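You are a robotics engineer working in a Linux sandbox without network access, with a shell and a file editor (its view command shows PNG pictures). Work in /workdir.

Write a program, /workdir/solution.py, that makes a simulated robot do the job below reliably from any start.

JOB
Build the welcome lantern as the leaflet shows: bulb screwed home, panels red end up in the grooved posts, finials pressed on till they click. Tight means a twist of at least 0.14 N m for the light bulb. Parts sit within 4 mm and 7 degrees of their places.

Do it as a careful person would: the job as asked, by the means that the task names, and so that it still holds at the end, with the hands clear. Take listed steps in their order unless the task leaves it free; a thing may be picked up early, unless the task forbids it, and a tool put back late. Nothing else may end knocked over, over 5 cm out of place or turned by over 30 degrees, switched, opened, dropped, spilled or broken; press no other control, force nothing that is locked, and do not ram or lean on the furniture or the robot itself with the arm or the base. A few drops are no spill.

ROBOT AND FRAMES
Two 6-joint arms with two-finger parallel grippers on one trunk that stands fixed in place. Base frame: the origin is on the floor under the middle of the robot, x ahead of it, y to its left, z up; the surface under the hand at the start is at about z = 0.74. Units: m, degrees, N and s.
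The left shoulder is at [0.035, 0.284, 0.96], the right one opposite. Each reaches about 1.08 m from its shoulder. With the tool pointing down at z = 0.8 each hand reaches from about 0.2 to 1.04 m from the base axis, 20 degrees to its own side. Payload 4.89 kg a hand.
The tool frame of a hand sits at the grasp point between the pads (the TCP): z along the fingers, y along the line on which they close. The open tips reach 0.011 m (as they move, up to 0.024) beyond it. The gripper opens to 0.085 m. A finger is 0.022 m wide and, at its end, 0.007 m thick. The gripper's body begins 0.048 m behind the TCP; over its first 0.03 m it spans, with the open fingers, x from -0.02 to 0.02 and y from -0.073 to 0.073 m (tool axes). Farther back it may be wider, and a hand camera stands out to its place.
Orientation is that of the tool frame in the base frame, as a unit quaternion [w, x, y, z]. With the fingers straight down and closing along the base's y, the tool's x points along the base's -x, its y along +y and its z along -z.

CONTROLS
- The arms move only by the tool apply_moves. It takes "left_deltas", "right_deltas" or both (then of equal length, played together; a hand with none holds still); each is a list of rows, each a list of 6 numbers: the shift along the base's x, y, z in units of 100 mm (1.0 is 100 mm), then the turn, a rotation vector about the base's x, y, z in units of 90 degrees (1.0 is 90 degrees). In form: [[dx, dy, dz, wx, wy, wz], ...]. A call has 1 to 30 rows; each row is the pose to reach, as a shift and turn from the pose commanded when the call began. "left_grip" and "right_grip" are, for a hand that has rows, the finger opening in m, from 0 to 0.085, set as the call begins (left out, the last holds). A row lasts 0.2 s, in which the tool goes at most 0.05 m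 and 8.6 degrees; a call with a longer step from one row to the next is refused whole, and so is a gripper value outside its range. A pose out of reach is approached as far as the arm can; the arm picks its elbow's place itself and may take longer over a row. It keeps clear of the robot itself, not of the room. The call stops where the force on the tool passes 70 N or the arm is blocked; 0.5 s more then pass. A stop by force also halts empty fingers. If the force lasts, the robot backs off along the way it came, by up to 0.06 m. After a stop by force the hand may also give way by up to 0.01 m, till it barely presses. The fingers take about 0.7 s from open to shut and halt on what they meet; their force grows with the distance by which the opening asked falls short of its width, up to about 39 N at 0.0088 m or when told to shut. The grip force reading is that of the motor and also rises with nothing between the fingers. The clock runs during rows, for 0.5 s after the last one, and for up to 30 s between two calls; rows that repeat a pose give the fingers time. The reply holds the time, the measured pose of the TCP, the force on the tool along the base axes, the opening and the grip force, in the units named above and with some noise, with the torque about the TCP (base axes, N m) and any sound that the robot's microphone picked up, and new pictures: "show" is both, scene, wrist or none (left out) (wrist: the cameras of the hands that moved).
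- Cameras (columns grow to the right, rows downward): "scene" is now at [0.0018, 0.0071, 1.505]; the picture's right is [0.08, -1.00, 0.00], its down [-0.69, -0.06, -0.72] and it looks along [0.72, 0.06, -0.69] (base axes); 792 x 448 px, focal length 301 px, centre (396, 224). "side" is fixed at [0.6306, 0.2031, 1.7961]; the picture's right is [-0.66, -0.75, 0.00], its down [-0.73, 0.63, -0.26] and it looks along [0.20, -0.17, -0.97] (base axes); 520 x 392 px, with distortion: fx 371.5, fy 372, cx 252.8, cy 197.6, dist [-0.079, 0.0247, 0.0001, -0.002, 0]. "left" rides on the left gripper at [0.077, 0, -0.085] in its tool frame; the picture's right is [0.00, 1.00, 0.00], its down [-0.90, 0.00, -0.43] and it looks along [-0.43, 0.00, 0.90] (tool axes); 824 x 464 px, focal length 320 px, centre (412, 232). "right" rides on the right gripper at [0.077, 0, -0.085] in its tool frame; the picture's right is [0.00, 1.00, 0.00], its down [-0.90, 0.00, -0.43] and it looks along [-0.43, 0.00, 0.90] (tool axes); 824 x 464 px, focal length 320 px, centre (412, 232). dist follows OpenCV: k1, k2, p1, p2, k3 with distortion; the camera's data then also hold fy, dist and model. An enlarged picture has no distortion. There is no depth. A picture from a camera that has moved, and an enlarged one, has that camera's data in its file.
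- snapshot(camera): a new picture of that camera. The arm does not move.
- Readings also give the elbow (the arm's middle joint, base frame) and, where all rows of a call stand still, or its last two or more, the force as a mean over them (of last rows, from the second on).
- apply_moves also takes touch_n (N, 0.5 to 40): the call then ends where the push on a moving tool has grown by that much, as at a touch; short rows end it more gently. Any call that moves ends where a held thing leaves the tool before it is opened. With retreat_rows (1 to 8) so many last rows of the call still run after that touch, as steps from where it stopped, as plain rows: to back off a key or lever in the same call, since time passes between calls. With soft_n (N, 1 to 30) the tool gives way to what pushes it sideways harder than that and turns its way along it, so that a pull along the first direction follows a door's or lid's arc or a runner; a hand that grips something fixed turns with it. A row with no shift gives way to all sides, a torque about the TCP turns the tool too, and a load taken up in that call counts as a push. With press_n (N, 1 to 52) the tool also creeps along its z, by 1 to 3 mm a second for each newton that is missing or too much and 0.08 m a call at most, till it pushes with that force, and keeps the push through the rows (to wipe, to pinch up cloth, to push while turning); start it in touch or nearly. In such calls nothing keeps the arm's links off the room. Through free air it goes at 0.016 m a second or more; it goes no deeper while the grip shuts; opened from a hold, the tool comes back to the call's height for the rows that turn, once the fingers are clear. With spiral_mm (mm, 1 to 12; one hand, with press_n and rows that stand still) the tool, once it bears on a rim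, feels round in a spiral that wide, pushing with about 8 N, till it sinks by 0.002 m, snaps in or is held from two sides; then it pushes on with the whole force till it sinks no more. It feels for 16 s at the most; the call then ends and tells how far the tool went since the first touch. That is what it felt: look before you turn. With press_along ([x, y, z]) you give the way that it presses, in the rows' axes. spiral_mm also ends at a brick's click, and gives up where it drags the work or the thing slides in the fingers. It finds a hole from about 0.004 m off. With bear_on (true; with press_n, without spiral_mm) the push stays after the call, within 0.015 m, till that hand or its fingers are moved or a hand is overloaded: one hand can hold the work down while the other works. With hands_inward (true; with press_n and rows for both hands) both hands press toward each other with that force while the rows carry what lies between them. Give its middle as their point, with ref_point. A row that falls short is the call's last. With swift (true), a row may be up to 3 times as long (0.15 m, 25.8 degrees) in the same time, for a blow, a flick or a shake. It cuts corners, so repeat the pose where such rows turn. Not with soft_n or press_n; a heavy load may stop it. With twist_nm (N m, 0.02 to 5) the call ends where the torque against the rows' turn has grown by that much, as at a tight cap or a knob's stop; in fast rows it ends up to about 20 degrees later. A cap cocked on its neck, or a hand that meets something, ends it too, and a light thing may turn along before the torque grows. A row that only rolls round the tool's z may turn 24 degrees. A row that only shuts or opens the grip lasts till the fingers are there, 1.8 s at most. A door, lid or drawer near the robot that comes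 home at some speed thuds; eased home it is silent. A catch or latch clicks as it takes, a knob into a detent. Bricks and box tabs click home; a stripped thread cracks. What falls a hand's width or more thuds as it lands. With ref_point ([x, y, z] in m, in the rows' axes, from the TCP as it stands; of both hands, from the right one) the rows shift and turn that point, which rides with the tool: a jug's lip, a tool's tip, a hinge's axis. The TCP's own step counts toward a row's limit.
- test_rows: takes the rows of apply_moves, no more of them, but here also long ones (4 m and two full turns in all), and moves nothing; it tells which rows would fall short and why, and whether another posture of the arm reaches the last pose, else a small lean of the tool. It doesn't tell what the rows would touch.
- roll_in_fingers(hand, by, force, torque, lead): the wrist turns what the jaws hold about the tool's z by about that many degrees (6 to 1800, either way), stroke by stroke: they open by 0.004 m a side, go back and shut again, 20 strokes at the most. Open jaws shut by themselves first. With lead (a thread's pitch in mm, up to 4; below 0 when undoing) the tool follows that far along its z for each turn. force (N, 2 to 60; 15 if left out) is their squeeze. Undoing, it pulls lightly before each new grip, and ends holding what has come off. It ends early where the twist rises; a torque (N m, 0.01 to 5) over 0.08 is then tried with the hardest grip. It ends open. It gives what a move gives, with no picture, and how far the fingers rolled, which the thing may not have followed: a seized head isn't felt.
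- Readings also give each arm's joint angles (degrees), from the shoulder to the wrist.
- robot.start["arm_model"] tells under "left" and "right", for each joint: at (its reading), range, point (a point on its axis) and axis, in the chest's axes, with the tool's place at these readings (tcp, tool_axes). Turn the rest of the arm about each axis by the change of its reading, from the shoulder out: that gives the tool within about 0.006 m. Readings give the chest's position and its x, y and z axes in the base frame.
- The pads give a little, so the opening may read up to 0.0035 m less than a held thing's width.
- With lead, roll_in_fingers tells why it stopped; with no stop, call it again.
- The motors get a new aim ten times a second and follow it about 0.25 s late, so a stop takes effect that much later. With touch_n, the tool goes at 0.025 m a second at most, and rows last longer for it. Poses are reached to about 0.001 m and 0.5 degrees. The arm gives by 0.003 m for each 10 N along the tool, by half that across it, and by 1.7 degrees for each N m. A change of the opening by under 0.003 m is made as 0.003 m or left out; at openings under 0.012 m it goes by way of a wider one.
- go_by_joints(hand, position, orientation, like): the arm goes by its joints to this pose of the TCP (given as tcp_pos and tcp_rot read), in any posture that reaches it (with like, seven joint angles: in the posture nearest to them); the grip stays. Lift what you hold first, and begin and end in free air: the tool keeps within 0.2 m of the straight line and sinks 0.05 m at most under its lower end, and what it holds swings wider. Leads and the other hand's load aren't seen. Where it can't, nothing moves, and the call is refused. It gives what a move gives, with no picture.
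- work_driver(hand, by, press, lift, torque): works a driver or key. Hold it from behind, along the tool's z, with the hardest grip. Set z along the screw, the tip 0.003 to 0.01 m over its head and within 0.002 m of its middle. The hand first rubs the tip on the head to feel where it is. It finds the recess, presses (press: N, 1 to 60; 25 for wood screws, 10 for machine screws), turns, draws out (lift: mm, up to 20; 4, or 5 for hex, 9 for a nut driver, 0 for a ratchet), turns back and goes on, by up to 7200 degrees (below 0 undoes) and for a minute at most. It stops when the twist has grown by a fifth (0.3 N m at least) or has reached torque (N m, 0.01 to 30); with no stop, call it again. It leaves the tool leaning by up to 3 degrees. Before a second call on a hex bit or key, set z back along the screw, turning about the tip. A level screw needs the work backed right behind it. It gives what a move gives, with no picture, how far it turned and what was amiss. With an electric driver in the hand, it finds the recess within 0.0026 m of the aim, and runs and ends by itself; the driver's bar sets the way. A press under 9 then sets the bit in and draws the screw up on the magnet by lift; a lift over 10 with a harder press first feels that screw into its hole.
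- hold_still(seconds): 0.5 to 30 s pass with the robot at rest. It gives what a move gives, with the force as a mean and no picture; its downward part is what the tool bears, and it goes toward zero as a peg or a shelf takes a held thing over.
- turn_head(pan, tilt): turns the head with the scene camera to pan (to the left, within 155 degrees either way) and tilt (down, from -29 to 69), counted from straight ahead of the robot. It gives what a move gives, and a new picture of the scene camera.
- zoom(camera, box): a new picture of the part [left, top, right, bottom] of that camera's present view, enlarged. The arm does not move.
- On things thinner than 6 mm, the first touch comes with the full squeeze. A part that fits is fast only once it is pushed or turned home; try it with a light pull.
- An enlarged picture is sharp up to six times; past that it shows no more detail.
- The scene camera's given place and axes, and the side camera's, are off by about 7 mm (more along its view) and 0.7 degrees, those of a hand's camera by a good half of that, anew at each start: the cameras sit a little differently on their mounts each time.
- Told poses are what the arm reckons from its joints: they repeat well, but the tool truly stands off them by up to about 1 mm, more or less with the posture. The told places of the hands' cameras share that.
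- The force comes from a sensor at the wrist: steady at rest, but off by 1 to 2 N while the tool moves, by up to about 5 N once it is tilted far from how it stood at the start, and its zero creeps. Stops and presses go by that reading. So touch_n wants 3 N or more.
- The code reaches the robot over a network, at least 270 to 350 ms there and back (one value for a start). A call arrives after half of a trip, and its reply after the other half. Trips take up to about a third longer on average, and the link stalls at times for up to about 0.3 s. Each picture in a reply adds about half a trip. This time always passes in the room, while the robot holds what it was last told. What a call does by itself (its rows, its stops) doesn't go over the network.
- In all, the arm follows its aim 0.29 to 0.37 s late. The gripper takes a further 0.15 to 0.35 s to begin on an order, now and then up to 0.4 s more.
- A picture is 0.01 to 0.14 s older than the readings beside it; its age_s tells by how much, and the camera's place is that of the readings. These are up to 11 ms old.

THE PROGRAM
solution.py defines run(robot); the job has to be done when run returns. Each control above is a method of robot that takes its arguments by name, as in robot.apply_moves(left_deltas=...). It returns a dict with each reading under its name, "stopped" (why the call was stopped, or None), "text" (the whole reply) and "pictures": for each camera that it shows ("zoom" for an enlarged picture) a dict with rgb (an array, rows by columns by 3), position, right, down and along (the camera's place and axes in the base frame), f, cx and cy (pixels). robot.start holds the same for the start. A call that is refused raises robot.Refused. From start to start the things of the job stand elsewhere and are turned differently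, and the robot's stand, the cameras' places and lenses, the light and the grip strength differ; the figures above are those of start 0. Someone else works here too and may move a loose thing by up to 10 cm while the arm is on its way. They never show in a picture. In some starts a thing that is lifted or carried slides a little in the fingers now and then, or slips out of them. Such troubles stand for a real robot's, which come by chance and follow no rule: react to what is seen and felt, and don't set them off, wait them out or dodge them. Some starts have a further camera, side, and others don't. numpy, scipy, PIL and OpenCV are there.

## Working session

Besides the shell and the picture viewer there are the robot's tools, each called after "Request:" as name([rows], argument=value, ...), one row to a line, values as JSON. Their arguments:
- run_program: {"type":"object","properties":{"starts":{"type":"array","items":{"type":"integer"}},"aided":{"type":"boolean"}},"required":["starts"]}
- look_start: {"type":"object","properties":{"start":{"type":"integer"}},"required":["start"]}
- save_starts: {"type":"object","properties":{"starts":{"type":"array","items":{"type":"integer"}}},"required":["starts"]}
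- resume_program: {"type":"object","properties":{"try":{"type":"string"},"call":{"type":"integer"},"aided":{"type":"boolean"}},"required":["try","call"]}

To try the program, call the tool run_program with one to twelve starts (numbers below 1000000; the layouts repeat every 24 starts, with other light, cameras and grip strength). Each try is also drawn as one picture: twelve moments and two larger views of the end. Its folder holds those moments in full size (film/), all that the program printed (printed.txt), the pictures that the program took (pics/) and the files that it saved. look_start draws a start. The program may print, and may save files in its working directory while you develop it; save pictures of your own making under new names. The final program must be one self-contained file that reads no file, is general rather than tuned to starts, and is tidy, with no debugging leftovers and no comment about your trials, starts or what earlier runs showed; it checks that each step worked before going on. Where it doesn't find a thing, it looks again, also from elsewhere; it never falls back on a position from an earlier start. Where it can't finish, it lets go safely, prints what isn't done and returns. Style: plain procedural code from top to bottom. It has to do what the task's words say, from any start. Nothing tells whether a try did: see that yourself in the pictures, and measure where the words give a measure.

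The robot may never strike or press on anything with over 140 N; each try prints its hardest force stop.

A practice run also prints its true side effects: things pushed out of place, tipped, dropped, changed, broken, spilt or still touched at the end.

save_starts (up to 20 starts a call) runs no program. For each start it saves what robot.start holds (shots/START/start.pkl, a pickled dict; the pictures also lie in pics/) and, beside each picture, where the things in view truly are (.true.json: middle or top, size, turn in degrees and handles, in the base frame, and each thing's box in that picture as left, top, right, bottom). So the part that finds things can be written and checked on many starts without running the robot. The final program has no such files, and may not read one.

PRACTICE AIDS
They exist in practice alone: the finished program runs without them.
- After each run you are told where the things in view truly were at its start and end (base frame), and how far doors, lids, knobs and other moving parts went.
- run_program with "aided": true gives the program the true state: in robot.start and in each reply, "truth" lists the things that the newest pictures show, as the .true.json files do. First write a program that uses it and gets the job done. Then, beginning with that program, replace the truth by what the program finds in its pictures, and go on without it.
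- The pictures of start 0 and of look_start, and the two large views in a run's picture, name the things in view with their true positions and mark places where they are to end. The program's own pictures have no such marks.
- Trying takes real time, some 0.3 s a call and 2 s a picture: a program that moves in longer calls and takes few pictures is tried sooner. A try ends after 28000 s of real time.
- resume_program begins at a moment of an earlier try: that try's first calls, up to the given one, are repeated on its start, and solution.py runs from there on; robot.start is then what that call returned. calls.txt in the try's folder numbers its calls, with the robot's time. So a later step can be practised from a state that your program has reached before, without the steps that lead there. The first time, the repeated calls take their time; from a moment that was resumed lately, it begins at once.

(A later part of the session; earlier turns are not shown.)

```bash
cd /workdir && cat dev/p4_finding.py
```

```text
# ---------------------------------------------------------------- finding things by their colours

def lattice(xs, ys, zs):
    return np.array(list(itertools.product(xs, ys, zs)), float)


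def border(a, b, z, n=6):
    corners = oblong(a, b, z)
    return np.vstack([np.linspace(p, q, n, endpoint=False) for p, q in zip(corners, np.roll(corners, -1, 0))])


def ball(radius, z=0.0):
    return np.vstack([circle(radius * np.cos(a), z + radius * np.sin(a), n=n) for a, n in ((-0.8, 5), (0, 8), (0.8, 5))])


# What marks each kind: colours that are (weight above zero) or are not to be seen at points of its own frame, in mm.
MARKS = {
    "leaflet": [("paper", 1, lattice([0], np.linspace(-200, 200, 11), [10, 60, 120])),
                ("paper", -0.5, lattice([0], np.linspace(-200, 200, 11), [-10])),
                ("paper", -0.5, lattice([0], [-222, 222], [10, 60, 120]))],
    "base": [("wood", 0.5, border(68, 68, -2)), ("wood", 0.5, border(32, 32, -2, 3)), ("wood", -0.5, border(88, 88, -8))],
    "frame": [("wood", 0.5, border(69, 69, -2)), ("wood", 0.5, border(48, 48, -2)),
              ("wood", -0.3, border(85, 85, -4)), ("wood", -0.3, border(28, 28, -4, 3))],
    "post rack": [("pine", 0.7, border(28, 118, 20, 8)), ("wood", 0.4, lattice([0], np.arange(-100, 101, 10), [70, 130])),
                  ("pine", -0.5, border(46, 136, 12, 8))],
    "panel rack": [("silk", 0.6, lattice([-35, 0, 35], [-75, -25, 25, 75], [115, 50])), ("pine", 0.6, border(54, 94, 18, 8)),
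                   ("pine", -0.5, border(71, 111, 10, 8))],
    "post": [("wood", 0.8, lattice([-6, 6], [-6, 6], np.linspace(-124, -6, 8))),
             ("pine", 0.3, np.vstack([lattice([-4, 4], [-4, 4], [-139]), lattice([0], [0], [7, 12])])),
             ("wood", -0.3, lattice([-18, 18], [-18, 18], np.linspace(-120, -10, 5)))],
    "panel": [("red", 0.5, lattice([-38, -15, 15, 38], [0], [-11, -26, -42])),
              ("blue", 0.5, lattice([-38, -15, 15, 38], [0], [-58, -85, -117]))],
    "ring": [("brass", 1, np.vstack([circle(21, z, n=12) for z in (3, 11)])),
             ("brass", -0.4, circle(37, 7)), ("brass", -0.2, circle(4, 9, n=4))],
    "bulb": [("white", 1, np.vstack([ball(13), circle(5, -22, n=4)])), ("white", -0.7, ball(34))],
    "finial": [("brass", 1, np.vstack([circle(4, z, n=4) for z in (4, 12, 19)])), ("brass", -0.7, ball(25, 12))],
}
# The colours that each kind shows somewhere.
OWN_COLOURS = {"base": "wood", "frame": "wood", "post": "wood pine", "panel": "wood red blue silk", "ring": "brass pine",
               "finial": "brass pine", "bulb": "white", "post rack": "wood pine", "panel rack": "wood pine",
               "spacer": "wood pine", "leaflet": "wood pine brass white red blue silk"}
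PLAN = np.stack(np.meshgrid(np.arange(0.46, 1.25, 0.004), np.arange(-0.8, 0.8, 0.004), [TABLE], indexing="ij"), -1)[:, :, 0]
# Places of the left tool from which its camera sees the table: x, y, z, yaw, tilt, roll. The right ones mirror them.
LOOKOUTS = [(0.7, 0.42, 1.15, 0, 0, 0), (0.92, 0.26, 1.09, -10, 22, 140), (0.72, 0.1, 1.15, 0, 0, 0)]
NAMES = ["leaflet", "base", "frame", "panel rack", "post rack", "ring"] + [
    f"{kind} {k}" for kind in ("panel", "post", "finial") for k in (1, 2, 3, 4)] + ["bulb"]
chance = np.random.default_rng(1)


def rise(values, low, high):
    return np.clip((values - low) / (high - low), 0, 1)


def robot_mask(view):
    mask = np.ones(view["rgb"].shape[:2], np.float32)
    depths = apply(inv(view["pose"]), view["robot"][:, :3])
    for pixel, depth, radius in zip(project(view, view["robot"][:, :3]), depths, view["robot"][:, 3]):
        if depth[2] > radius + 0.02:
            size = view["f"] * (radius + 0.003) * np.linalg.norm(depth) / depth[2] ** 2
            cv2.circle(mask, tuple(int(v) for v in pixel), int(size), 0, -1)
    return mask


def sort_colours(view):
    """Adds maps of the parts' colours to a view. They are judged against the colour of the table."""
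    view["free"] = robot_mask(view)
    view["claimed"] = {}
    logs = np.log(view["tone"] ** 2 + 8)
    pixels = project(view, PLAN[38:135:2, 60:340:2])
    bare = sample(logs, pixels)[sample(view["free"], pixels, cv2.BORDER_CONSTANT) > 0.99]
    r, g, b = (logs - np.median(bare[bare[:, 1] >= np.percentile(bare[:, 1], 35)], 0)).transpose(2, 0, 1)
    redness, yellowness = r - g, g - b
    red, blue = rise(redness, 0.5, 0.8), rise(-yellowness, 0.15, 0.35)
    plain = rise(g, -0.35, -0.2) * rise(yellowness, -0.05, -0.02) * rise(-yellowness, -0.1, -0.06) * view["free"]
    sums = cv2.blur(cv2.blur(np.dstack([g * plain, yellowness * plain, plain]), (51, 51)), (51, 51))
    smooth = cv2.GaussianBlur(yellowness, (0, 0), 1.5)
    brighter, whiter = g - sums[..., 0] / (sums[..., 2] + 0.01), sums[..., 1] / (sums[..., 2] + 0.01) - smooth
    view["colours"] = {
        "table": rise(g, -0.4, -0.25) * rise(-abs(redness), -0.06, -0.04) * rise(-abs(yellowness), -0.06, -0.04),
        "wood": rise(redness, 0.08, 0.14) * rise(-g, 0.2, 0.35) * rise(1.6 * redness - yellowness, -0.05, 0.03) * (1 - red),
        "pine": rise(yellowness, 0.07, 0.13) * rise(g, -0.7, -0.45) * rise(yellowness - redness, -0.02, 0.04),
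        "brass": rise(yellowness - 1.4 * np.maximum(redness, 0), 0.04, 0.16),
        "paper": rise(-smooth, 0.012, 0.04) * rise(g, -0.2, -0.05),
        "white": rise(whiter, 0.01, 0.03) * rise(brighter, -0.12, 0.02),
        "red": red, "blue": blue, "silk": np.maximum(np.maximum(red, blue), rise(-g, 1.3, 1.8)),
    }
    view["colours"] = {colour: image * view["free"] for colour, image in view["colours"].items()}
    return view


def blank_out(views, name, T):
    """Notes where a known thing covers the views, and which colours it accounts for there."""
    kind = kind_of(name)
    for view in views:
        faces = project(view, apply(T, (BARE_BASE if kind == "base" else SHAPES[kind])["faces"]))
        mask = np.zeros(view["free"].shape, np.uint8)
        for face in np.clip(faces, -5000, 5000).round().astype(np.int32):
            cv2.fillConvexPoly(mask, face, 1)
        mask = cv2.dilate(mask, np.ones((5, 5), np.uint8))
        view["free"] = view["free"] * (1 - mask)
        view["claimed"].update({colour: mask | view["claimed"].get(colour, 0) for colour in OWN_COLOURS[kind].split()})


def votes(views, colour):
    """For each view, where it shows the colour unaccounted for, and where it has a say at all."""
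    ballots = []
    for view in views:
        image = view["colours"][colour]
        before = rise(image, 0.75, 1) * (1 - view["free"]) * (1 - view["claimed"].get(colour, 0))
        ballots.append((view, np.dstack([image * view["free"] + before, view["free"] + before])))
    return ballots


def evidence(ballots, points):
    """How clearly the views show a colour at these points."""
    total = sum(sample(image, project(view, points), cv2.BORDER_CONSTANT) for view, image in ballots)
    return (total[..., 0] + 0.15) / (total[..., 1] + 0.6)


def likeness(kind, views):
    """A function that tells, for poses, how well a thing of this kind there would explain the colours."""
    ballots = {colour: votes(views, colour) for colour, _, _ in MARKS[kind]}
    return lambda poses: sum(weight * evidence(ballots[colour], placed(poses, points / 1000)).mean(1)
                             for colour, weight, points in MARKS[kind])


def improve(kind, merit, poses, spread, rounds=14):
    """A random search that starts from the best of these poses; spread gives its first steps (shift, turn)."""
    centre = np.array(BULK[kind][0][0])
    for k in range(rounds):
        parents = poses[np.argsort(-merit(poses))[:max(3, 30 - 3 * k)]]
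        poses = np.repeat(parents, 240 // len(parents), 0)
        steps = chance.normal(size=(len(poses), 6)) * spread * 0.82 ** k
        centres = placed(poses, centre[None])[:, 0] + steps[:, :3]
        poses[:, :3, :3] = Rotation.from_rotvec(steps[:, 3:], degrees=True).as_matrix() @ poses[:, :3, :3]
        poses[:, :3, 3] = centres - poses[:, :3, :3] @ centre
        poses = np.concatenate([parents, poses])
    merits = merit(poses)
    return poses[merits.argmax()], merits.max()


def hot_spots(kind, views, heights, count):
    """The points over the table, at one of these heights, where the kind's main colour is densest."""
    size = np.median(BULK[kind][0][1])
    ballots = votes(views, MARKS[kind][0][0])
    density = [(evidence(ballots, PLAN + h * Z) - 0.25) * now["table top"] for h in heights]
    density = np.array([cv2.GaussianBlur(np.maximum(d, 0), (0, 0), size * 150) for d in density])
    spots = []
    for _ in range(count):
        level, row, column = np.unravel_index(density.argmax(), density.shape)
        spots.append(PLAN[row, column] + heights[level] * Z)
        density[:, np.linalg.norm(PLAN - PLAN[row, column], axis=2) < size + 0.03] = 0
    return spots


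def seats(kind):
    """The poses in which the racks and the lantern may hold a part."""
    poses = [things["base"] @ T for _, T in free_places(kind)] if kind in PLACES and now.get("turn") == kind else []
    if kind == "post":
        poses += [things["post rack"] @ shift(0, y, 0.152) for y in (-0.1, -0.05, 0, 0.05, 0.1)]
    if kind == "panel":
        poses += [things["panel rack"] @ shift(0, y, 0.133) for y in (-0.075, -0.025, 0.025, 0.075)]
    return poses


def vacant(kind, T):
    return all(np.linalg.norm(middle(name, U) - middle(kind, T)) > 0.015
               for name, U in things.items() if kind_of(name) == kind)


def find(name, views, anyhow):
    """The likeliest pose of a thing, and its merit: in a seat, resting on the table or, with anyhow, in any way."""
    kind = kind_of(name)
    size, colours = np.median(BULK[kind][0][1]), likeness(kind, views)
    body = np.vstack([points for _, weight, points in MARKS[kind] if weight > 0]) / 1000
    body = body[::len(body) // 12]

    def merit(poses):
        points = placed(poses, body)
        depth = -np.minimum(distance_to_things(points, ["spacer"]), distance_to_table(points))
        return colours(poses) - 0.6 * rise(depth, 0.001, 0.006).mean(1)

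    level = np.array([size / 4 + 0.003] * 2 + [0, 0, 0, 8])
    found = [(T, colours(T[None])[0] + 0.05) for T in seats(kind) if vacant(kind, T)]
    for rank, rest in enumerate(RESTING[kind]):
        for spot in hot_spots(kind, views, [apply(rest, MARKS[kind][0][2][0] / 1000)[2]], 5):
            T, value = improve(kind, merit, np.array([shift(*spot[:2], TABLE) @ S @ rest for S in SPINS]), level)
            found.append((T, value - 0.03 * rank))
    if anyhow:
        for spot in hot_spots(kind, views, np.arange(0.01, 0.2, 0.012), 3):
            poses = np.tile(UPRIGHT, (600, 1, 1))
            poses[:, :3, :3] = Rotation.random(600, random_state=chance).as_matrix()
            poses = at(spot - poses[:, :3, :3] @ MARKS[kind][0][2].mean(0) / 1000, poses)
            T, value = improve(kind, merit, poses, np.array([size / 6 + 0.006] * 3 + [12] * 3), 18)
            found.append((T, value - 0.04))
    wrong = [middle(kind, U) for other, U in doubted if kind_of(other) == kind]
    return max(found, key=lambda f: f[1] - 0.05 * sum(np.linalg.norm(middle(kind, f[0]) - p) < 0.006 for p in wrong))


def find_table(views):
    """Finds the table's top and the line of its front edge."""
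    top = (evidence(votes(views, "table"), PLAN) > 0.4).astype(np.uint8)
    labels, stats = cv2.connectedComponentsWithStats(cv2.morphologyEx(top, cv2.MORPH_OPEN, np.ones((3, 3))))[1:3]
    top = labels == 1 + stats[1:, cv2.CC_STAT_AREA].argmax()
    front = PLAN[top.argmax(0), np.arange(top.shape[1])][75:325]
    x, slope = least_squares(lambda v: v[0] + v[1] * front[:, 1] - front[:, 0], [np.median(front[:, 0]), 0],
                             loss="cauchy", f_scale=0.004).x
    now["table"] = shift(x - 0.002, 0, TABLE) @ turn(Z, -np.degrees(np.arctan(slope)))
    hull = cv2.convexHull(np.argwhere(top)[:, ::-1].astype(np.int32))
    now["table top"] = cv2.fillConvexPoly(np.zeros(top.shape, np.float32), hull, 1)


def enter(views, name, T):
    things[name] = T
    blank_out(views, name, T)


def locate(views, names, anyhow=()):
    """Finds in the views those of the named things that are not known. Those named in anyhow may lie in any way."""
    views = [sort_colours(dict(view, pose=view["told"] @ mount_error[view["hand"]])) for view in views]
    if "leaflet" not in things:
        find_table(views)
    for name, T in things.items():
        blank_out(views, name, T)
    for name in names:
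        if name in things:
            continue
        kind = kind_of(name)
        T, merit = find(name, views, name in anyhow)
        if kind in ("base", "frame", "post rack", "panel rack") or name in anyhow:
            tilt = 4 * (min(abs(lean(T) - lean(rest)) for rest in RESTING[kind] + [UPRIGHT]) > 0.01)
            sights = [dict(view, around=scenery()) for view in views]
            T, share = max((refine(name, U, sights, UPRIGHT, (0.004, 0.004, tilt / 1000, tilt, tilt, 4), (5, 4, 3, 3))
                            for U in lookalikes(name, T, tilt > 0)), key=lambda fit: fit[1])
            log('  edge share', name, round(share, 2)) #D
        log('  found', name, fmt(T), 'merit %.2f' % merit, nearest_truth(name, T, views)) #D
        if merit < 0.36 and kind not in PLACES:
            raise Trouble(f"the {kind} is not to be seen")
        if merit < 0.36:
            continue
        if kind.endswith("rack"):
            things[name], part = T, kind_of(name[:-4])
            poses = np.array(seats(part))
            for k, index in enumerate(np.argsort(-likeness(part, views)(poses))[:4]):
                enter(views, f"{part} {k + 1}", poses[index])
                log('  seat', part, fmt(poses[index]), nearest_truth(part, poses[index], views)) #D
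        enter(views, name, T)
        if kind == "frame" and "spacer" not in things:
            things["spacer"] = at((*T[:2, 3], TABLE), T)
        if kind == "leaflet":
            local = apply(inv(T), PLAN)
            now["table top"] *= (local[..., 0] < 0) | (abs(local[..., 1]) > 0.26)


def look_round(again):
    """Pictures of the whole table from both hands; when it is done again, from somewhat other places."""
    views = []
    for hand, side in SIDE.items():
        park(OTHER[hand])
        for x, y, z, yaw, tilt, roll in LOOKOUTS:
            spot = np.array([x, y * side, z]) + again * chance.uniform((-0.05, -0.06, -0.03), (0, 0.06, 0))
            travel(hand, at(spot, pointing(yaw * side, tilt) @ turn(Z, roll * side)), 0.085)
            views.append(take_picture(hand))
            keepview(views[-1], 'survey') #D
            views[-1]['truth'] = now.get('truth') #D
        park(hand)
    return views
```

```bash
cd /workdir && cat dev/p5_handling.py
```

```text
# ---------------------------------------------------------------- choosing grips

STANDOFF = shift(z=-0.045)
SPINS = [turn(Z, a) for a in range(0, 360, 15)]
QUARTERS = [turn(Z, a) for a in range(0, 360, 90)]
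# Round parts: the point that the pads take. Others: all such points, as poses with z toward the hand, and their costs.
GRIP_POINT = {"base": (0, 0, 0.016), "ring": (0, 0, 0.007), "bulb": (0, 0, 0), "finial": (0, 0, 0.016)}
HOLDS = {
    "post": [(shift(z=-depth) @ Q, 25 * (depth - 0.02)) for depth in (0.02, 0.045, 0.07, 0.1) for Q in QUARTERS],
    "panel": [(shift(z=-0.064) @ turn(Y, a) @ shift(x, 0, half - 0.012) @ Q, 25 * abs(x))
              for a, half in ((0, 0.064), (90, 0.049), (180, 0.064), (270, 0.049))
              for x in (0, -0.025, 0.025) for Q in QUARTERS[::2]],
    "frame": [(R @ shift(x, -0.0585, -0.004) @ Q, 25 * abs(x))
              for R in QUARTERS for x in (0, -0.018, 0.018) for Q in QUARTERS[::2]],
}
# How far the fingers may reach below the point that they take, and how far the tool may lean.
UNDERREACH = {"base": 0.012, "ring": 0.005, "bulb": 0.013, "post": 0.008, "panel": 0.012, "frame": 0.0032,
              "finial": 0.0078}
STEEPEST = {"post": 92, "panel": 98}
# How far a part is lifted to come free, and how high over its place it is lined up.
LIFT = {"post": 0.025, "panel": 0.025}
HOVER = {"ring": 0.038, "bulb": 0.02, "post": 0.027, "panel": 0.156, "frame": 0.03, "finial": 0.021}
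# How far from its final height a part may be when it counts as put in.
SEATED = {"ring": 0.004, "bulb": 0.005, "post": 0.004, "panel": 0.004, "frame": 0.004, "finial": 0.007}
# Where a part is aimed, beside its measured place, in one attempt after the other.
AIMS = [(0, 0), (0, 0), (0.0008, 0), (0, 0.0008), (-0.0008, 0), (0, -0.0008), (0, 0)]
# For each place in the lantern, the poses in which a part may sit there, in the base's own frame.
PLACES = {
    "ring": [SPINS],
    "bulb": [[shift(z=0.068) @ S for S in SPINS]],
    "post": [[Q @ shift(-0.055, -0.055, 0.13)] for Q in QUARTERS],
    "panel": [[Q @ shift(0, -0.055, 0.128) @ S for S in QUARTERS[::2]] for Q in QUARTERS],
    "frame": [[shift(z=0.138) @ Q for Q in QUARTERS]],
    "finial": [[Q @ shift(-0.055, -0.055, 0.138) @ S for S in SPINS] for Q in QUARTERS],
}


def gap_for(name):
    return WIDTH[kind_of(name)] + (0.014 if kind_of(name) in ("finial", "post") else 0.02)


def grips_for(name, T, askew=False):
    """Tool poses that hold the part at T, and a cost for each. With askew it may turn a little in the fingers."""
    kind = kind_of(name)
    tilts = np.arange(-120, 121, 7.5) if kind == "post" else np.arange(-60, 61, 7.5)
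    if kind in HOLDS:
        choices = [(T @ H @ pointing(0, tilt), cost + min(abs(tilt) / 60, 1) ** 2)
                   for H, cost in HOLDS[kind] for tilt in tilts]
    else:
        point, axis = apply(T, GRIP_POINT[kind]), T[:3, 2]
        along = heading(axis) if lean(T) > 20 else 0
        choices = [at(point, pointing(along + yaw, tilt)) for yaw in range(0, 360, 15) for tilt in tilts]
        limit = {"finial": 1.1, "bulb": 0.5}.get(kind, 0.1) if askew else 0.1
        choices = [(G, 2 * abs(G[:3, 1] @ axis)) for G in choices if abs(G[:3, 1] @ axis) < limit]
    grips, costs = map(np.array, zip(*choices))
    lowest = 0.011 * (abs(grips[:, 2, 0]) + abs(grips[:, 2, 2]))
    raised = np.maximum(lowest - np.minimum(UNDERREACH[kind], grips[:, 2, 3] - TABLE - 0.003), 0)
    grips[:, :3, 3] += raised[:, None] * unit(Z - grips[:, 2:3, 1] * grips[:, :3, 1])
    grips = grips @ shift(z=0.011 - fingertip(WIDTH[kind] - 0.002))
    if kind in ("bulb", "finial") and lean(T) > 30:
        costs = costs + ((grips @ turn(Y, -38))[:, :3, 2] @ T[:3, 2]) ** 4
    for G in bad_grips:
        alike = (np.linalg.norm(grips[:, :3, 3] - G[:3, 3], axis=1) < 0.012) & (grips[:, :3, 2] @ G[:3, 2] > 0.98)
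        costs = costs + 1.5 * (alike & (abs(grips[:, :3, 1] @ G[:3, 1]) > 0.9))
    body = gripper_balls(gap_for(name))
    body = body[body[:, 2] < -0.04]
    clear = (distance_to(placed(grips, body[:, :3]), name, T) - body[:, 3]).min(1) > 0.002
    return grips[clear], costs[clear]


def strain(hand, T, steepest=62):
    """How awkward tool poses are for the arm; infinite where they are out of its reach."""
    Q = posture(hand, T)
    stretch, swing, roll = np.hypot(Q[:, 1], Q[:, 2]), np.degrees(abs(Q[:, 4])), np.degrees(abs(Q[:, 5]))
    tilt = lean(np.reshape(T, (-1, 4, 4)) @ DOWN)
    cost = (tilt / 45) ** 2 + (np.maximum(stretch - 0.76, 0) / 0.045) ** 2 + (swing / 70) ** 4 + (roll / 170) ** 4
    return np.where(within_reach(Q) & (tilt < steepest), cost, np.inf)


def crowding(hand, T, width, ignore):
    """A cost for how close the hand comes to things at these poses, open and on its way in."""
    room = np.min([clearance(hand, posture(hand, U), width, ignore, grazing=True, other=parked(OTHER[hand]))
                   for U in (T, T @ shift(z=-0.025))], 0)
    return np.where(room > 0.0008, (np.maximum(0.009 - room, 0) / 0.004) ** 2, np.inf)


def awkwardness(hand, T, width, ignore, steepest=62):
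    """Strain and crowding together."""
    costs = strain(hand, T, steepest)
    costs[np.isfinite(costs)] += crowding(hand, T[np.isfinite(costs)], width, ignore)
    return costs


def choose(name, goals, hover, askew=False, hands=tuple(SIDE)):
    """The best hand, grip and goal (its index) for taking a part to one of the goals, given as (pose, cost)."""
    kind, best = kind_of(name), (np.inf, None)
    poses, extra = map(np.array, zip(*goals))
    steepest = STEEPEST.get(kind, 62)
    for hand in hands:
        if hand in held:
            grips, costs, T = tool(hand)[None], np.zeros(1), tool(hand) @ held[hand][1]
        else:
            T = things[name]
            grips, costs = grips_for(name, T, askew)
            costs = costs + sum(weight * strain(hand, poses, steepest) for weight, poses in (
                (1, grips), (0.05, grips @ STANDOFF), (0.05, shift(z=LIFT.get(kind, 0.015)) @ grips)))
            costs += 2 * max(-SIDE[hand] * T[1, 3], 0)
            grips, costs = grips[costs < np.inf], costs[costs < np.inf]
            if len(grips):
                costs += crowding(hand, grips, gap_for(name), [name, "spacer"] if kind == "frame" else [name])
        if not (costs < np.inf).any():
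            continue
        ends = (poses[None] @ inv(T) @ grips[:, None]).reshape(-1, 4, 4)
        total = (costs[:, None] + extra).ravel() + sum(strain(hand, shift(z=z) @ ends, steepest) for z in (0, hover)) / 2
        order = np.argsort(total)
        for batch in np.array_split(order[:min(np.isfinite(total).sum(), 2000)], 10):
            if len(batch) and total[batch[0]] < best[0]:
                cost = total[batch] + crowding(hand, ends[batch], gap_for(name), [name, "base"] if kind == "ring" else [name])
                if cost.min() < best[0]:
                    k = batch[cost.argmin()]
                    best = (cost.min(), (hand, grips[k // len(poses)], k % len(poses)))
    return best[1]


# ---------------------------------------------------------------- picking up and putting down

def pick_up(hand, name, grip):
    """From the standoff: closes the fingers on the part and lifts it."""
    kind = kind_of(name)
    near = grip @ shift(z=-0.02)
    touched = straight(hand, near, 0.008, touch_n=6)
    if not touched:
        settle(hand, near)
        touched = straight(hand, grip, 0.004, touch_n=6)
    if touched: log('   touched', (inv(grip) @ tool(hand))[:3, 3].round(4), force(hand)) #D
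    if touched and apart(tool(hand), grip)[0] < 0.0035:
        touched = straight(hand, shift(z=0.0015) @ tool(hand))
    if not touched:
        set_grip(hand, 0)
    log('   closed on', name, opening(hand), now[hand + '_grip_force'], force(hand), 'off', (inv(grip) @ tool(hand))[:3, 3].round(4)); now['t grip'] = now['t'] #D
    if touched or not 0.6 * WIDTH[kind] < opening(hand) < WIDTH[kind] + (0.008 if kind == "finial" else 0.002):
        bad_grips.append(grip)
        set_grip(hand, gap_for(name))
        straight(hand, grip @ STANDOFF)
        raise Trouble(f"the fingers did not close on the {kind}")
    T = now["taken from"] = things.pop(name)
    held[hand] = (name, shift(*(inv(tool(hand)) @ grip)[:3, 3] * [1, 0, 1]) @ inv(grip) @ T)
    straight(hand, shift(z=LIFT.get(kind, 0.015)) @ tool(hand), 0.006)


def nearer_hand(name):
    return min(SIDE, key=lambda hand: np.linalg.norm(things[name][:3, 3] - shoulder(hand)))


def take(name, goals, hover, askew=False):
    """Goes to a part, measures it and picks it up. Returns the hand, or None if no grip leads to a goal."""
    plan = choose(name, goals(), hover, askew)
    hand = plan[0] if plan else nearer_hand(name)
    for _ in SIDE:
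        views = inspect(hand, name)
        plan = choose(name, goals(), hover, askew, [hand]) or choose(name, goals(), hover, askew, [OTHER[hand]])
        if plan is None or plan[0] == hand:
            break
        hand = plan[0]
    if plan is None:
        return None
    park(OTHER[hand])
    travel(hand, plan[1] @ STANDOFF, gap_for(name))
    views.append(take_picture(hand, extent(name, things[name])))
    examine(name, views)
    grip = min(grips_for(name, things[name], askew)[0], key=lambda G: np.dot(apart(G, plan[1]), (1, 0.002)))
    log('   grip', name, hand, fmt(grip @ DOWN), np.round(apart(grip, plan[1]), 4)) #D
    distance, angle = apart(grip, plan[1])
    if distance > 0.012 or angle > 15:
        raise Trouble(f"the {kind_of(name)} has moved")
    straight(hand, grip @ STANDOFF)
    pick_up(hand, name, grip)
    return hand


def let_go(hand):
    name, grip = held.pop(hand)
    things[name] = tool(hand) @ grip
    set_grip(hand, gap_for(name))
    straight(hand, tool(hand) @ STANDOFF, 0.008)


def lower(hand, goal):
    """Lowers the hand till it touches; returns how far above the goal that is."""
    if tool(hand)[2, 3] - goal[2, 3] > 0.035:
        if straight(hand, shift(z=0.01) @ goal, 0.005, rest=0, touch_n=5):
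            return tool(hand)[2, 3] - goal[2, 3]
    straight(hand, shift(z=-0.004) @ goal, 0.002, touch_n=4)
    return tool(hand)[2, 3] - goal[2, 3]


def free_spots(name, near, room):
    """Places on the table with that much room round them, nearest to the given point first."""
    grid = np.array([(x, y, TABLE + 0.01) for x in np.arange(0.58, 0.9, 0.01) for y in np.arange(-0.6, 0.61, 0.01)])
    grid = grid[(inland(grid) > 0.07) & (distance_to_things(grid, [name]) > room)]
    return sorted(grid * [1, 1, 0] + TABLE * Z, key=lambda p: np.linalg.norm(p[:2] - near[:2]))


def set_down(hand, goals):
    """Puts what the hand holds at one of the goals."""
    name = held[hand][0]
    plan = choose(name, goals, 0.015, hands=[hand])
    if plan is None:
        raise Trouble(f"there is no place to put the {kind_of(name)} down")
    P = goals[plan[2]][0]
    travel(hand, shift(z=0.015) @ P @ inv(held[hand][1]), step=0.02 if name == "base" else 0.036)
    left = lower(hand, P @ inv(held[hand][1]))
    log('   set down', name, fmt(P), 'left', round(left, 4)) #D
    let_go(hand)
    things[name] = P


def lay_aside(name, avoid):
    """Lays a loose part in an open place, away from the points to avoid, its top toward the nearer shoulder."""
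    kind, T = kind_of(name), things[name]
    rest = RESTING[kind][-1 if kind == "frame" or kind == "finial" and lean(T) < 30 else 0]
    goals = []
    for hand in SIDE:
        spots = free_spots(name, np.array([0.68, 0.3 * SIDE[hand]]), 0.1 if kind == "post" else 0.06)
        for spot in itertools.islice((p for p in spots if np.linalg.norm(avoid - p, axis=1).min() > 0.06), 1):
            facing = heading(shoulder(hand) - spot)
            goals += [(shift(*spot) @ turn(Z, facing + a) @ rest, bool(lean(rest)) * (a / 35) ** 2) for a in range(-90, 91, 15)]

    def rolled():
        """The goals, rolled about the part's axis as the part lies now."""
        T = things.get(name, tool(hand) @ held[hand][1] if hand in held else None)
        angle = heading(T[2, :2]) - heading(rest[2, :2]) if lean(rest) else 0
        angle -= wrap(angle, 90) * (kind == "post")
        return [(P @ turn(Z, -angle), cost) for P, cost in goals]

    hand = take(name, rolled, 0.015, askew=True)
    if hand is None:
        raise Trouble(f"the {kind} is out of reach")
    set_down(hand, rolled())


def free_places(kind):
    taken = {slot for name, (slot, _) in mounted.items() if kind_of(name) == kind}
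    return [(slot, T) for slot, poses in enumerate(PLACES[kind]) if slot not in taken for T in poses]


def insert(hand, place):
    """Brings the held part to its place in the lantern and lets it go there."""
    name = held[hand][0]
    kind = kind_of(name)
    above = shift(z=HOVER[kind])

    def goal():
        return things["base"] @ place @ inv(held[hand][1])

    travel(hand, above @ goal())
    for x, y in AIMS:
        if apart(tool(OTHER[hand]), parked(OTHER[hand]))[0] < 0.02:
            watch(hand)
        measure_held(hand)
        distance, angle = apart(tool(hand), above @ goal())
        if distance > 0.004 or angle > 3:
            park(OTHER[hand])
            travel(hand, above @ goal())
            watch(hand)
            measure_held(hand)
        aim = shift(x, y) @ goal()
        for _ in range(2):
            try:
                straight(hand, above @ aim, 0.005)
                settle(hand, above @ aim)
                left = lower(hand, aim)
                break
            except InTheWay:
                straight(hand, above @ aim, 0.005)
                park(OTHER[hand])
                left = 1
        log('   lowered', name, 'left', round(left, 4), force(hand), 'side', ((tool(hand)[:3, 3] - aim[:3, 3]) * 1000).round(1)) #D
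        if left < (0.006 if kind == "finial" else 0.003):
            let_go(hand)
            return
        straight(hand, above @ aim, 0.005)
    raise Trouble(f"the {kind} does not go into its place")


def seat_of(name):
    """The free place in the lantern in which the part sits, as (slot, pose in the base's frame), or None."""
    kind = kind_of(name)
    for slot, place in free_places(kind):
        offset, angle = difference(things["base"] @ place, things[name])
        if np.linalg.norm(offset[:2]) < 0.003 and abs(offset[2]) < SEATED[kind] and np.linalg.norm(angle) < 9:
            return slot, place
    return None


def check_standing(hand, name):
    """Looks whether a part is where it was let go."""
    points = extent(name, things[name])
    views = [take_picture(h, points) for h in SIDE if h == hand or apart(tool(h), parked(h))[0] > 0.02]
    for view in views:
        del view["around"][name]
    fits = [refine(name, things[name], [view], UPRIGHT, (0.001, 0.001, 0.0005, 1, 1, 1), (10, 6, 3, 3)) for view in views]
    for view, fit in zip(views, fits): note('seated ' + name, view['hand'], view, [(name, fit[0])], fit[1]) #D
    T, share = max(fits, key=lambda fit: fit[1])
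    if share < 0.5 or apart(T, things[name])[0] > 0.004:
        del things[name]
        raise Trouble(f"the {kind_of(name)} does not sit in its place")


def note_if_seated(name):
    """Counts the part as mounted if it sits in a free place of the lantern."""
    seat = seat_of(name)
    if seat:
        mounted[name] = seat
        place_base(things["base"])
    return bool(seat)


def mount(name):
    """Puts a part into the lantern. Where no grip leads there, it is first put where it can be taken better."""
    kind = kind_of(name)
    if seat_of(name):
        inspect(nearer_hand(name), name)
        if note_if_seated(name):
            return
    places = [(T, 0) for _, T in free_places(kind)]
    if kind == "post" and lean(things[name]) > 15:
        places += [(T @ Q, 3) for T, _ in places for Q in QUARTERS[1:]]

    def goals():
        return [(things["base"] @ T, cost) for T, cost in places]

    hand = take(name, goals, HOVER[kind])
    if hand is None:
        return rescue_panel(name) if kind == "panel" else lay_aside(name, extent("base", things["base"]))
    plan = choose(name, goals(), HOVER[kind], hands=[hand])
    if plan is None:
        raise Trouble(f"the {kind} cannot be brought to its place")
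    insert(hand, places[plan[2]][0])
    check_standing(hand, name)
    note_if_seated(name)
```

```bash
cd /workdir && cat dev/p6_fallen.py dev/p7_job.py
```

```text
# ---------------------------------------------------------------- a panel that has fallen

# A panel is too wide for the fingers, so one that lies flat is dragged till its red end juts over the table's edge.
# Its state is a turn, a distance from that edge and a place along it, counted in steps.
TURNS, DEPTHS, ALONG = np.arange(-180, 180, 15), np.arange(0.026, 0.56, 0.01), np.arange(-0.62, 0.625, 0.01)
# It follows the fingertips round only while it also moves on.
MOVES = [(a, i * (1 + abs(a)), j * (1 + abs(a))) for a in (-1, 0, 1) for i in (-1, 0, 1) for j in (-1, 0, 1) if i or j]
DRAG_GAP = 0.079


def flat_pose(angle, depth, along):
    return now["table"] @ shift(depth, along) @ turn(Z, angle) @ RESTING["panel"][0]


def flat_state(T):
    local = inv(now["table"]) @ T
    across = np.cross(local[:3, 0], Z) * np.sign(local[2, 1])
    return heading(across), *middle("panel", local)[:2]


def lies_flat(T):
    return abs(T[2, 1]) > 0.997 and middle("panel", T)[2] < TABLE + 0.006


def drag_costs(name):
    """For each state of the panel, how much it is to be shunned. Small parts count little: they can be laid aside."""
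    fine = lattice(np.arange(-0.064, 0.65, 0.005), np.arange(-0.71, 0.712, 0.005), [0.003]).reshape(143, -1, 3)
    points, inner = apply(now["table"], fine), np.s_[18:17 + 2 * len(DEPTHS):2, 18:17 + 2 * len(ALONG):2]
    spared = small_loose_parts() if lies_flat(things[name]) else []
    any_room, room = [distance_to_things(points, [name] + others).astype(np.float32) for others in ([], spared)]
    far = 8 * rise(np.min([np.linalg.norm((points - shoulder(hand))[..., :2], axis=2) for hand in SIDE], 0), 0.9, 1.02)
    costs = []
    for angle in TURNS:
        footprint = np.zeros((35, 35), np.uint8)
        corners = 17 + apply(turn(Z, angle), oblong(0.064, 0.049, 0))[:, 1::-1] / 0.005
        cv2.fillConvexPoly(footprint, corners.round().astype(np.int32), 1)
        gap, any_gap = cv2.erode(room, footprint), cv2.erode(any_room, footprint)
        overlap = cv2.filter2D(rise(-room, -0.005, 0), -1, footprint / footprint.sum())
        cost = 1 + far + 2 * rise(-any_gap, -0.012, 0) + 2 * rise(-gap, -0.02, 0) + 60 * rise(-gap, -0.004, 0) + 1500 * overlap
        costs.append(cost[inner] + 20 * (DEPTHS[:, None] < 0.07) * (abs(wrap(angle - 180)) > 15))
    return np.array(costs)


def way_to_edge(name):
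    """The states through which the panel is best dragged to a place where a hand can take it."""
    costs = drag_costs(name)
    offered = np.array([flat_pose(180, DEPTHS[0], y) for y in ALONG])
    grips = [offered @ shift(z=-0.012) @ S @ pointing(0, tilt) @ shift(z=-0.016) for S in QUARTERS[::2] for tilt in (0, -22, 22)]
    values = np.full(np.add(costs.shape, (0, 4, 4)), np.inf)
    inner = values[:, 2:-2, 2:-2]
    taking = np.min([awkwardness(hand, G, gap_for(name), [name], 98) + strain(hand, G @ STANDOFF, 98)
                     for hand in SIDE for G in grips], 0)
    inner[0, 0] = costs[0, 0] + 5 * np.maximum.reduce([np.roll(taking, k) for k in (-1, 0, 1)])
    for _, (a, i, j) in itertools.product(range(30), MOVES):
        onward = np.roll(values, -a, 0)[:, 2 + i:2 + i + len(DEPTHS), 2 + j:2 + j + len(ALONG)]
        np.minimum(inner, onward + costs * np.hypot(i, j), out=inner)
    angle, depth, along = flat_state(things[name])
    way = [(abs(wrap(TURNS - angle)).argmin(), abs(DEPTHS - depth).argmin(), abs(ALONG - along).argmin())]
    while way[-1][:2] != (0, 0):
        a, i, j = way[-1]
        way.append(min((((a + da) % len(TURNS), i + di, j + dj) for da, di, dj in MOVES),
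                       key=lambda s: values[s[0], s[1] + 2, s[2] + 2] + costs[way[-1]] * np.hypot(s[1] - i, s[2] - j)))
        if len(way) > 100 or not np.isfinite(values[way[-1][0], way[-1][1] + 2, way[-1][2] + 2]):
            raise Trouble("there is no way to drag the panel")
    return [(TURNS[a], DEPTHS[i], ALONG[j]) for a, i, j in way]


def choose_press(name, motions):
    """The hand and pose in which the open fingertips best take the panel through these motions; and how many of them."""
    T = things[name]
    face = T @ shift(z=-0.064) @ turn(X, -90 * np.sign(T[2, 1])) @ shift(z=0.002)
    tips, best = oblong(0.011, DRAG_GAP / 2 + 0.007, 0), (np.inf, None)
    feet = [shift(x, y) @ S for x in (0, -0.015, 0.015, -0.035, 0.035) for y in (0, -0.015, 0.015, -0.03, 0.03, -0.048, 0.048)
            for S in SPINS[::2]]
    feet = [F for F in feet if (abs(apply(F, tips)[:, :2]) < (0.047, 0.06)).all()]
    choices = [(face @ F, face @ F @ shift(z=0.011 * abs(np.sin(np.radians(tilt)))) @ pointing(0, tilt) @ shift(z=-fingertip(DRAG_GAP)),
                (tilt / 25) ** 2 + 400 * (F[:2, 3] ** 2).sum()) for F in feet for tilt in range(-45, 46, 15)]
    feet, poses, extra = map(np.array, zip(*choices))
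    for hand in SIDE:
        costs = extra + 60 * (feet[:, 2, 3] - face[2, 3]) + strain(hand, shift(z=0.04) @ poses)
        for count, M in enumerate([UPRIGHT] + motions):
            costs[inland(placed(M @ feet, tips)).min(1) < 0.008] = np.inf
            left = np.isfinite(costs)
            costs[left] += awkwardness(hand, M @ poses[left], DRAG_GAP, [name]) / 4
            if count and costs.min() - 3 * count < best[0]:
                best = (costs.min() - 3 * count, (hand, poses[costs.argmin()], count))
    if best[1] is None:
        raise Trouble("the fallen panel is out of reach")
    return best[1]


def drag_stroke(name, way):
    """Presses the fingertips lightly on the panel, and drags it over the first steps of the way."""
    T = things[name]
    state = flat_state(T)
    steps = [flat_pose(*(step if lies_flat(T) else (state[0], *step[1:]))) for step in way[1:6] or way]
    motions = [P @ inv(flat_pose(*state)) for P in steps]
    hand, G, count = choose_press(name, motions)
    normal = T[:3, 1] * np.sign(T[2, 1])
    park(OTHER[hand])
    travel(hand, shift(*0.025 * normal) @ G, DRAG_GAP)
    straight(hand, shift(*-0.005 * normal) @ G, 0.003, touch_n=3)
    pressing = {"press_n": 5, "press_along": [float(v) for v in -normal]}
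    play(hand, [tool(hand)] * 3, **pressing)
    corners = [M @ tool(hand) for M in [UPRIGHT] + motions[:count]]
    stopped = play(hand, [P for A, B in zip(corners, corners[1:]) for P in between(A, B, 0.005)] + corners[-1:], **pressing)
    log('   stroke', hand, np.round(state, 3), count, 'of', len(way) - 1, np.round(flat_state(steps[count - 1]), 3), stopped, force(hand)) #D
    moved = tool(hand) @ inv(corners[0]) @ T
    things[name] = at((*moved[:2, 3], T[2, 3]), moved)
    straight(hand, shift(*0.05 * normal) @ tool(hand), touch_n=8)
    return hand


def drag_to_edge(name):
    """Drags a fallen panel off what it rests on or, if it lies flat, to the table's edge, looking after each stroke."""
    for _ in range(14):
        way = way_to_edge(name)
        if not lies_flat(things[name]):
            drag_stroke(name, way)
            del things[name]
            return
        swept = np.vstack([extent(name, flat_pose(*step)) for step in way[2:] or way])
        for other in small_loose_parts():
            if distance_to(swept, other, things[other]).min() < 0.002 and tries["clear " + other] < 2:
                tries["clear " + other] += 1
                return lay_aside(other, swept)
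        hand = drag_stroke(name, way)
        T = flat_pose(*flat_state(things[name]))
        view = take_picture(hand, extent(name, T), 0.03)
        guesses = [turn_about(T, a, middle(name, T)) for a in sorted(range(-45, 46, 3), key=abs)]
        things[name], share = best_fit(name, guesses, [view], UPRIGHT, (0.005, 0.005, 0, 0, 0, 5), (X, Y), 0.025)
        note('dragged', hand, view, [(name, things[name])], share) #D
        if share < 0.5:
            del things[name]
            raise Trouble("the panel did not follow the fingers")
        angle, depth, _ = flat_state(things[name])
        if abs(wrap(angle - 180)) < 9 and depth < DEPTHS[0] + 0.006:
            return


def rescue_panel(name):
    """Brings a fallen panel a step nearer to where its red end can be taken."""
    goals = [(flat_pose(angle, depth, y) @ S, abs(wrap(angle - 180)) / 90) for y in np.arange(-0.55, 0.56, 0.05) for S in QUARTERS[::2]
             for angle, depth in ((180, 0.026), (90, 0.014), (-90, 0.014), (0, 0.026))]
    goals = [(P, cost) for P, cost in goals if distance_to_things(extent(name, P), [name]).min() > 0.02]
    if not lies_flat(things[name]) and goals and choose(name, goals, 0.015):
        hand = take(name, lambda: goals, 0.015)
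        if hand is not None:
            return set_down(hand, goals)
    drag_to_edge(name)


# ---------------------------------------------------------------- the steps of the job

ORDER = ("ring", "bulb", "post", "panel", "frame", "finial")
BUILDING_SPOT = np.array([0.71, 0.0])


def upright_tool(point, name, width):
    """The hand and the pose, fingers straight down, that suit this point over a mounted part best."""
    best = (np.inf, None, None)
    for hand in SIDE:
        poses = np.array([at(point, pointing(yaw)) for yaw in range(-90, 91, 15)])
        costs = awkwardness(hand, poses, width, [name]) + strain(hand, shift(z=0.04) @ poses)
        if costs.min() < best[0]:
            best = (costs.min(), hand, poses[costs.argmin()])
    if best[1] is None:
        raise Trouble(f"the {kind_of(name)} is out of reach")
    park(OTHER[best[1]])
    return best[1:]


def find_base_again(hand):
    """Measures the base after it was handled, which may have turned it."""
    B = things["base"]
    view = look_from_elsewhere(hand, "base", B, [])
    B, share = best_fit("base", [turn_about(B, a) for a in sorted(range(-32, 33, 4), key=abs)], [view], UPRIGHT,
                        (0.01, 0.01, 0, 0, 0, 5), (X, Y), 0.012)
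    note('base again', hand, view, [('base', B)], share) #D
    if share < 0.55:
        del things["base"]
        raise Trouble("the base is not where it was seen")
    place_base(B)


def bring_base_near():
    """Sets the base where both hands reach all round the lantern."""
    small = {name: things.pop(name) for name in small_loose_parts()}
    spots = free_spots("base", BUILDING_SPOT, 0.12)
    things.update(small)
    if not spots or farthest(spots[0]) > farthest(things["base"][:3, 3]) - 0.02:
        return
    for name, T in small.items():
        if np.linalg.norm((middle(name, T) - spots[0])[:2]) < 0.135:
            lay_aside(name, spots[0] + lattice(*[np.linspace(-0.11, 0.11, 5)] * 2, [0]))
    goals = [(at(spots[0] + 0.03 * Z, things["base"]), 0)]
    hand = take("base", lambda: goals, 0.015)
    if hand is not None:
        set_down(hand, goals)
        find_base_again(hand)


def farthest(point):
    return max(np.linalg.norm((point - shoulder(hand))[:2]) for hand in SIDE)


def bulb_height(hand):
    """How far the middle of the globe is above the base."""
    T = things["bulb"]
    view = look_from_elsewhere(hand, "bulb", T, [], SLANTED)
    seat = mounted.pop("bulb")
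    place_base(things["base"])
    B, _ = fit_base(dict(view, around={}), 0.003)
    T, share = best_fit("bulb", [B @ shift(z=0.062)], [dict(view, around={"base": B})], UPRIGHT,
                        (0.0003, 0.0003, 0.005, 0, 0, 0), (Z, 0 * Z), 0.008)
    note('bulb height', hand, view, [('bulb', T)], share); log('   bulb height', T[2, 3] - B[2, 3]) #D
    mounted["bulb"] = seat
    place_base(things["base"])
    return T[2, 3] - B[2, 3]


def tighten_bulb():
    """Screws the bulb in till it is tight, and looks whether it has gone down all the way."""
    hand, G = upright_tool(things["bulb"][:3, 3] + 0.004 * Z, "bulb", 0.06)
    travel(hand, shift(z=0.045) @ G, 0.06)
    straight(hand, shift(z=0.02) @ G)
    settle(hand, shift(z=0.02) @ G)
    stopped = straight(hand, G, 0.004, touch_n=6)
    for _ in range(5):
        stopped = stopped or call("roll_in_fingers", hand=hand, by=600, force=15, torque=0.22, lead=2.8)["stopped"]
    sunk = G[2, 3] - tool(hand)[2, 3]
    log('   screwed', stopped, sunk) #D
    straight(hand, shift(z=0.05) @ tool(hand), grip=0.06)
    find_base_again(hand)
    height = bulb_height(hand)
    mounted["bulb"] = (0, shift(z=height))
    place_base(things["base"])
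    if "hold nothing" in (stopped or ""):
        del mounted["bulb"], things["bulb"]
        place_base(things["base"])
    if "torque asked for" not in (stopped or "") or height > 0.0635:
        raise Trouble("the bulb is not screwed home")


def press_finial(name):
    """Presses a finial with the shut fingertips, harder and harder, till it clicks."""
    hand, G = upright_tool(things[name][:3, 3] + (0.025 + fingertip(0)) * Z, name, 0)
    travel(hand, shift(z=0.03) @ G, 0)
    set_grip(hand, 0)
    now["clicked"] = False
    high = lower(hand, G)
    for push in (12, 20, 28, 36, 44, 52, 52):
        if now["clicked"] or not -0.003 < high < 0.007:
            break
        play(hand, [tool(hand)] * 4, press_n=push)
    log('   pressed', name, 'first touch', round(high, 4), 'push', push, 'now', round(tool(hand)[2, 3] - G[2, 3], 4), now['clicked']) #D
    home = now["clicked"] or -0.003 < high < 0.007 and tool(hand)[2, 3] - G[2, 3] < 0.0008
    straight(hand, shift(z=0.03) @ G, 0.006)
    if not home:
        del mounted[name], things[name]
        place_base(things["base"])
        raise Trouble("a finial did not click")


def get_to_know_the_table():
    views = look_round(tries["survey"] > 1)
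    things.clear()
    locate(views, NAMES[:5])
    for hand in SIDE:
        calibrate(hand)
    B = things["base"]
    things.clear()
    locate(views, NAMES)
    place_base(B if apart(B, things["base"])[0] < 0.01 else things["base"])


def look_again():
    """Finds what is lost, and the small loose parts, which may have been pushed."""
    views = look_round(True)
    lost = [name for name in NAMES if name not in things and kind_of(name) in PLACES]
    for name in small_loose_parts():
        del things[name]
    if "base" not in things:
        for name in mounted:
            things.pop(name, None)
        locate(views, ["base"])
        place_base(min((things["base"] @ Q for Q in QUARTERS), key=lambda B: apart(B, now["base was"])[1]))
    locate(views, NAMES, lost)


def next_step(last):
    """The next thing to do, as (title, function, arguments); None when all is done."""
    if "survey" not in done:
        return "survey", get_to_know_the_table, ()
    search = "search", look_again, ()
    if "base" not in things or last != "search" and any(name not in things for name in NAMES):
        return search
    if "base" not in done and not mounted and farthest(things["base"][:3, 3]) > 0.79 and tries["base"] < 5:
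        return "base", bring_base_near, ()
    for kind in ORDER:
        now["turn"] = kind
        names = [name for name in NAMES if kind_of(name) == kind]
        for name in names:
            if name in mounted and f"{name} fast" not in done and kind in ("bulb", "finial"):
                return (f"{name} fast", tighten_bulb, ()) if kind == "bulb" else (f"{name} fast", press_finial, (name,))
        loose = [name for name in names if name in things and name not in mounted]
        if loose:
            name = min(loose, key=lambda name: (not seat_of(name), tries[name] // 4))
            return name, mount, (name,)
        if any(name not in things for name in names):
            return search
    return None


def come_clear():
    """After a trouble: puts back what a hand holds, and draws both hands away."""
    for hand in list(held):
        try:
            park(OTHER[hand])
            set_down(hand, [(now["taken from"], 0)])
        except Trouble:
            if hand in held:
                straight(hand, shift(z=-0.2) @ tool(hand), 0.005, touch_n=5)
                name = held[hand][0]
                let_go(hand)
                del things[name]
    for hand in SIDE:
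        try:
            park(hand)
        except Trouble:
            straight(hand, tool(hand) @ STANDOFF, 0.008, touch_n=10)


def run(robot):
    now.update(robot.start, robot=robot, table=shift(0.45, 0, TABLE))
    if RESUME: load_state(robot, RESUME) #D
    title = None
    while (step := next_step(title)) and tries[step[0]] < (30 if step[0] == "search" else 12):
        title, action, arguments = step
        tries[title] += 1
        log('=====', title, now['t']) #D
        try:
            action(*arguments)
            done.add(title)
        except Trouble as trouble:
            print(f"{title}: {trouble}")
            log('TROUBLE', title, trouble); call('zoom', camera='scene', box=[236, 90, 556, 290]) #D
            come_clear()
            if now.pop("base in doubt", False):
                del things["base"]
    come_clear()
    call('zoom', camera='scene', box=[296, 140, 496, 280]) #D
    undone = [name for name in NAMES if kind_of(name) in ORDER
              and (name not in mounted or kind_of(name) in ("bulb", "finial") and f"{name} fast" not in done)]
    print("Not done: " + ", ".join(undone) if undone else "The lantern is built.")
```

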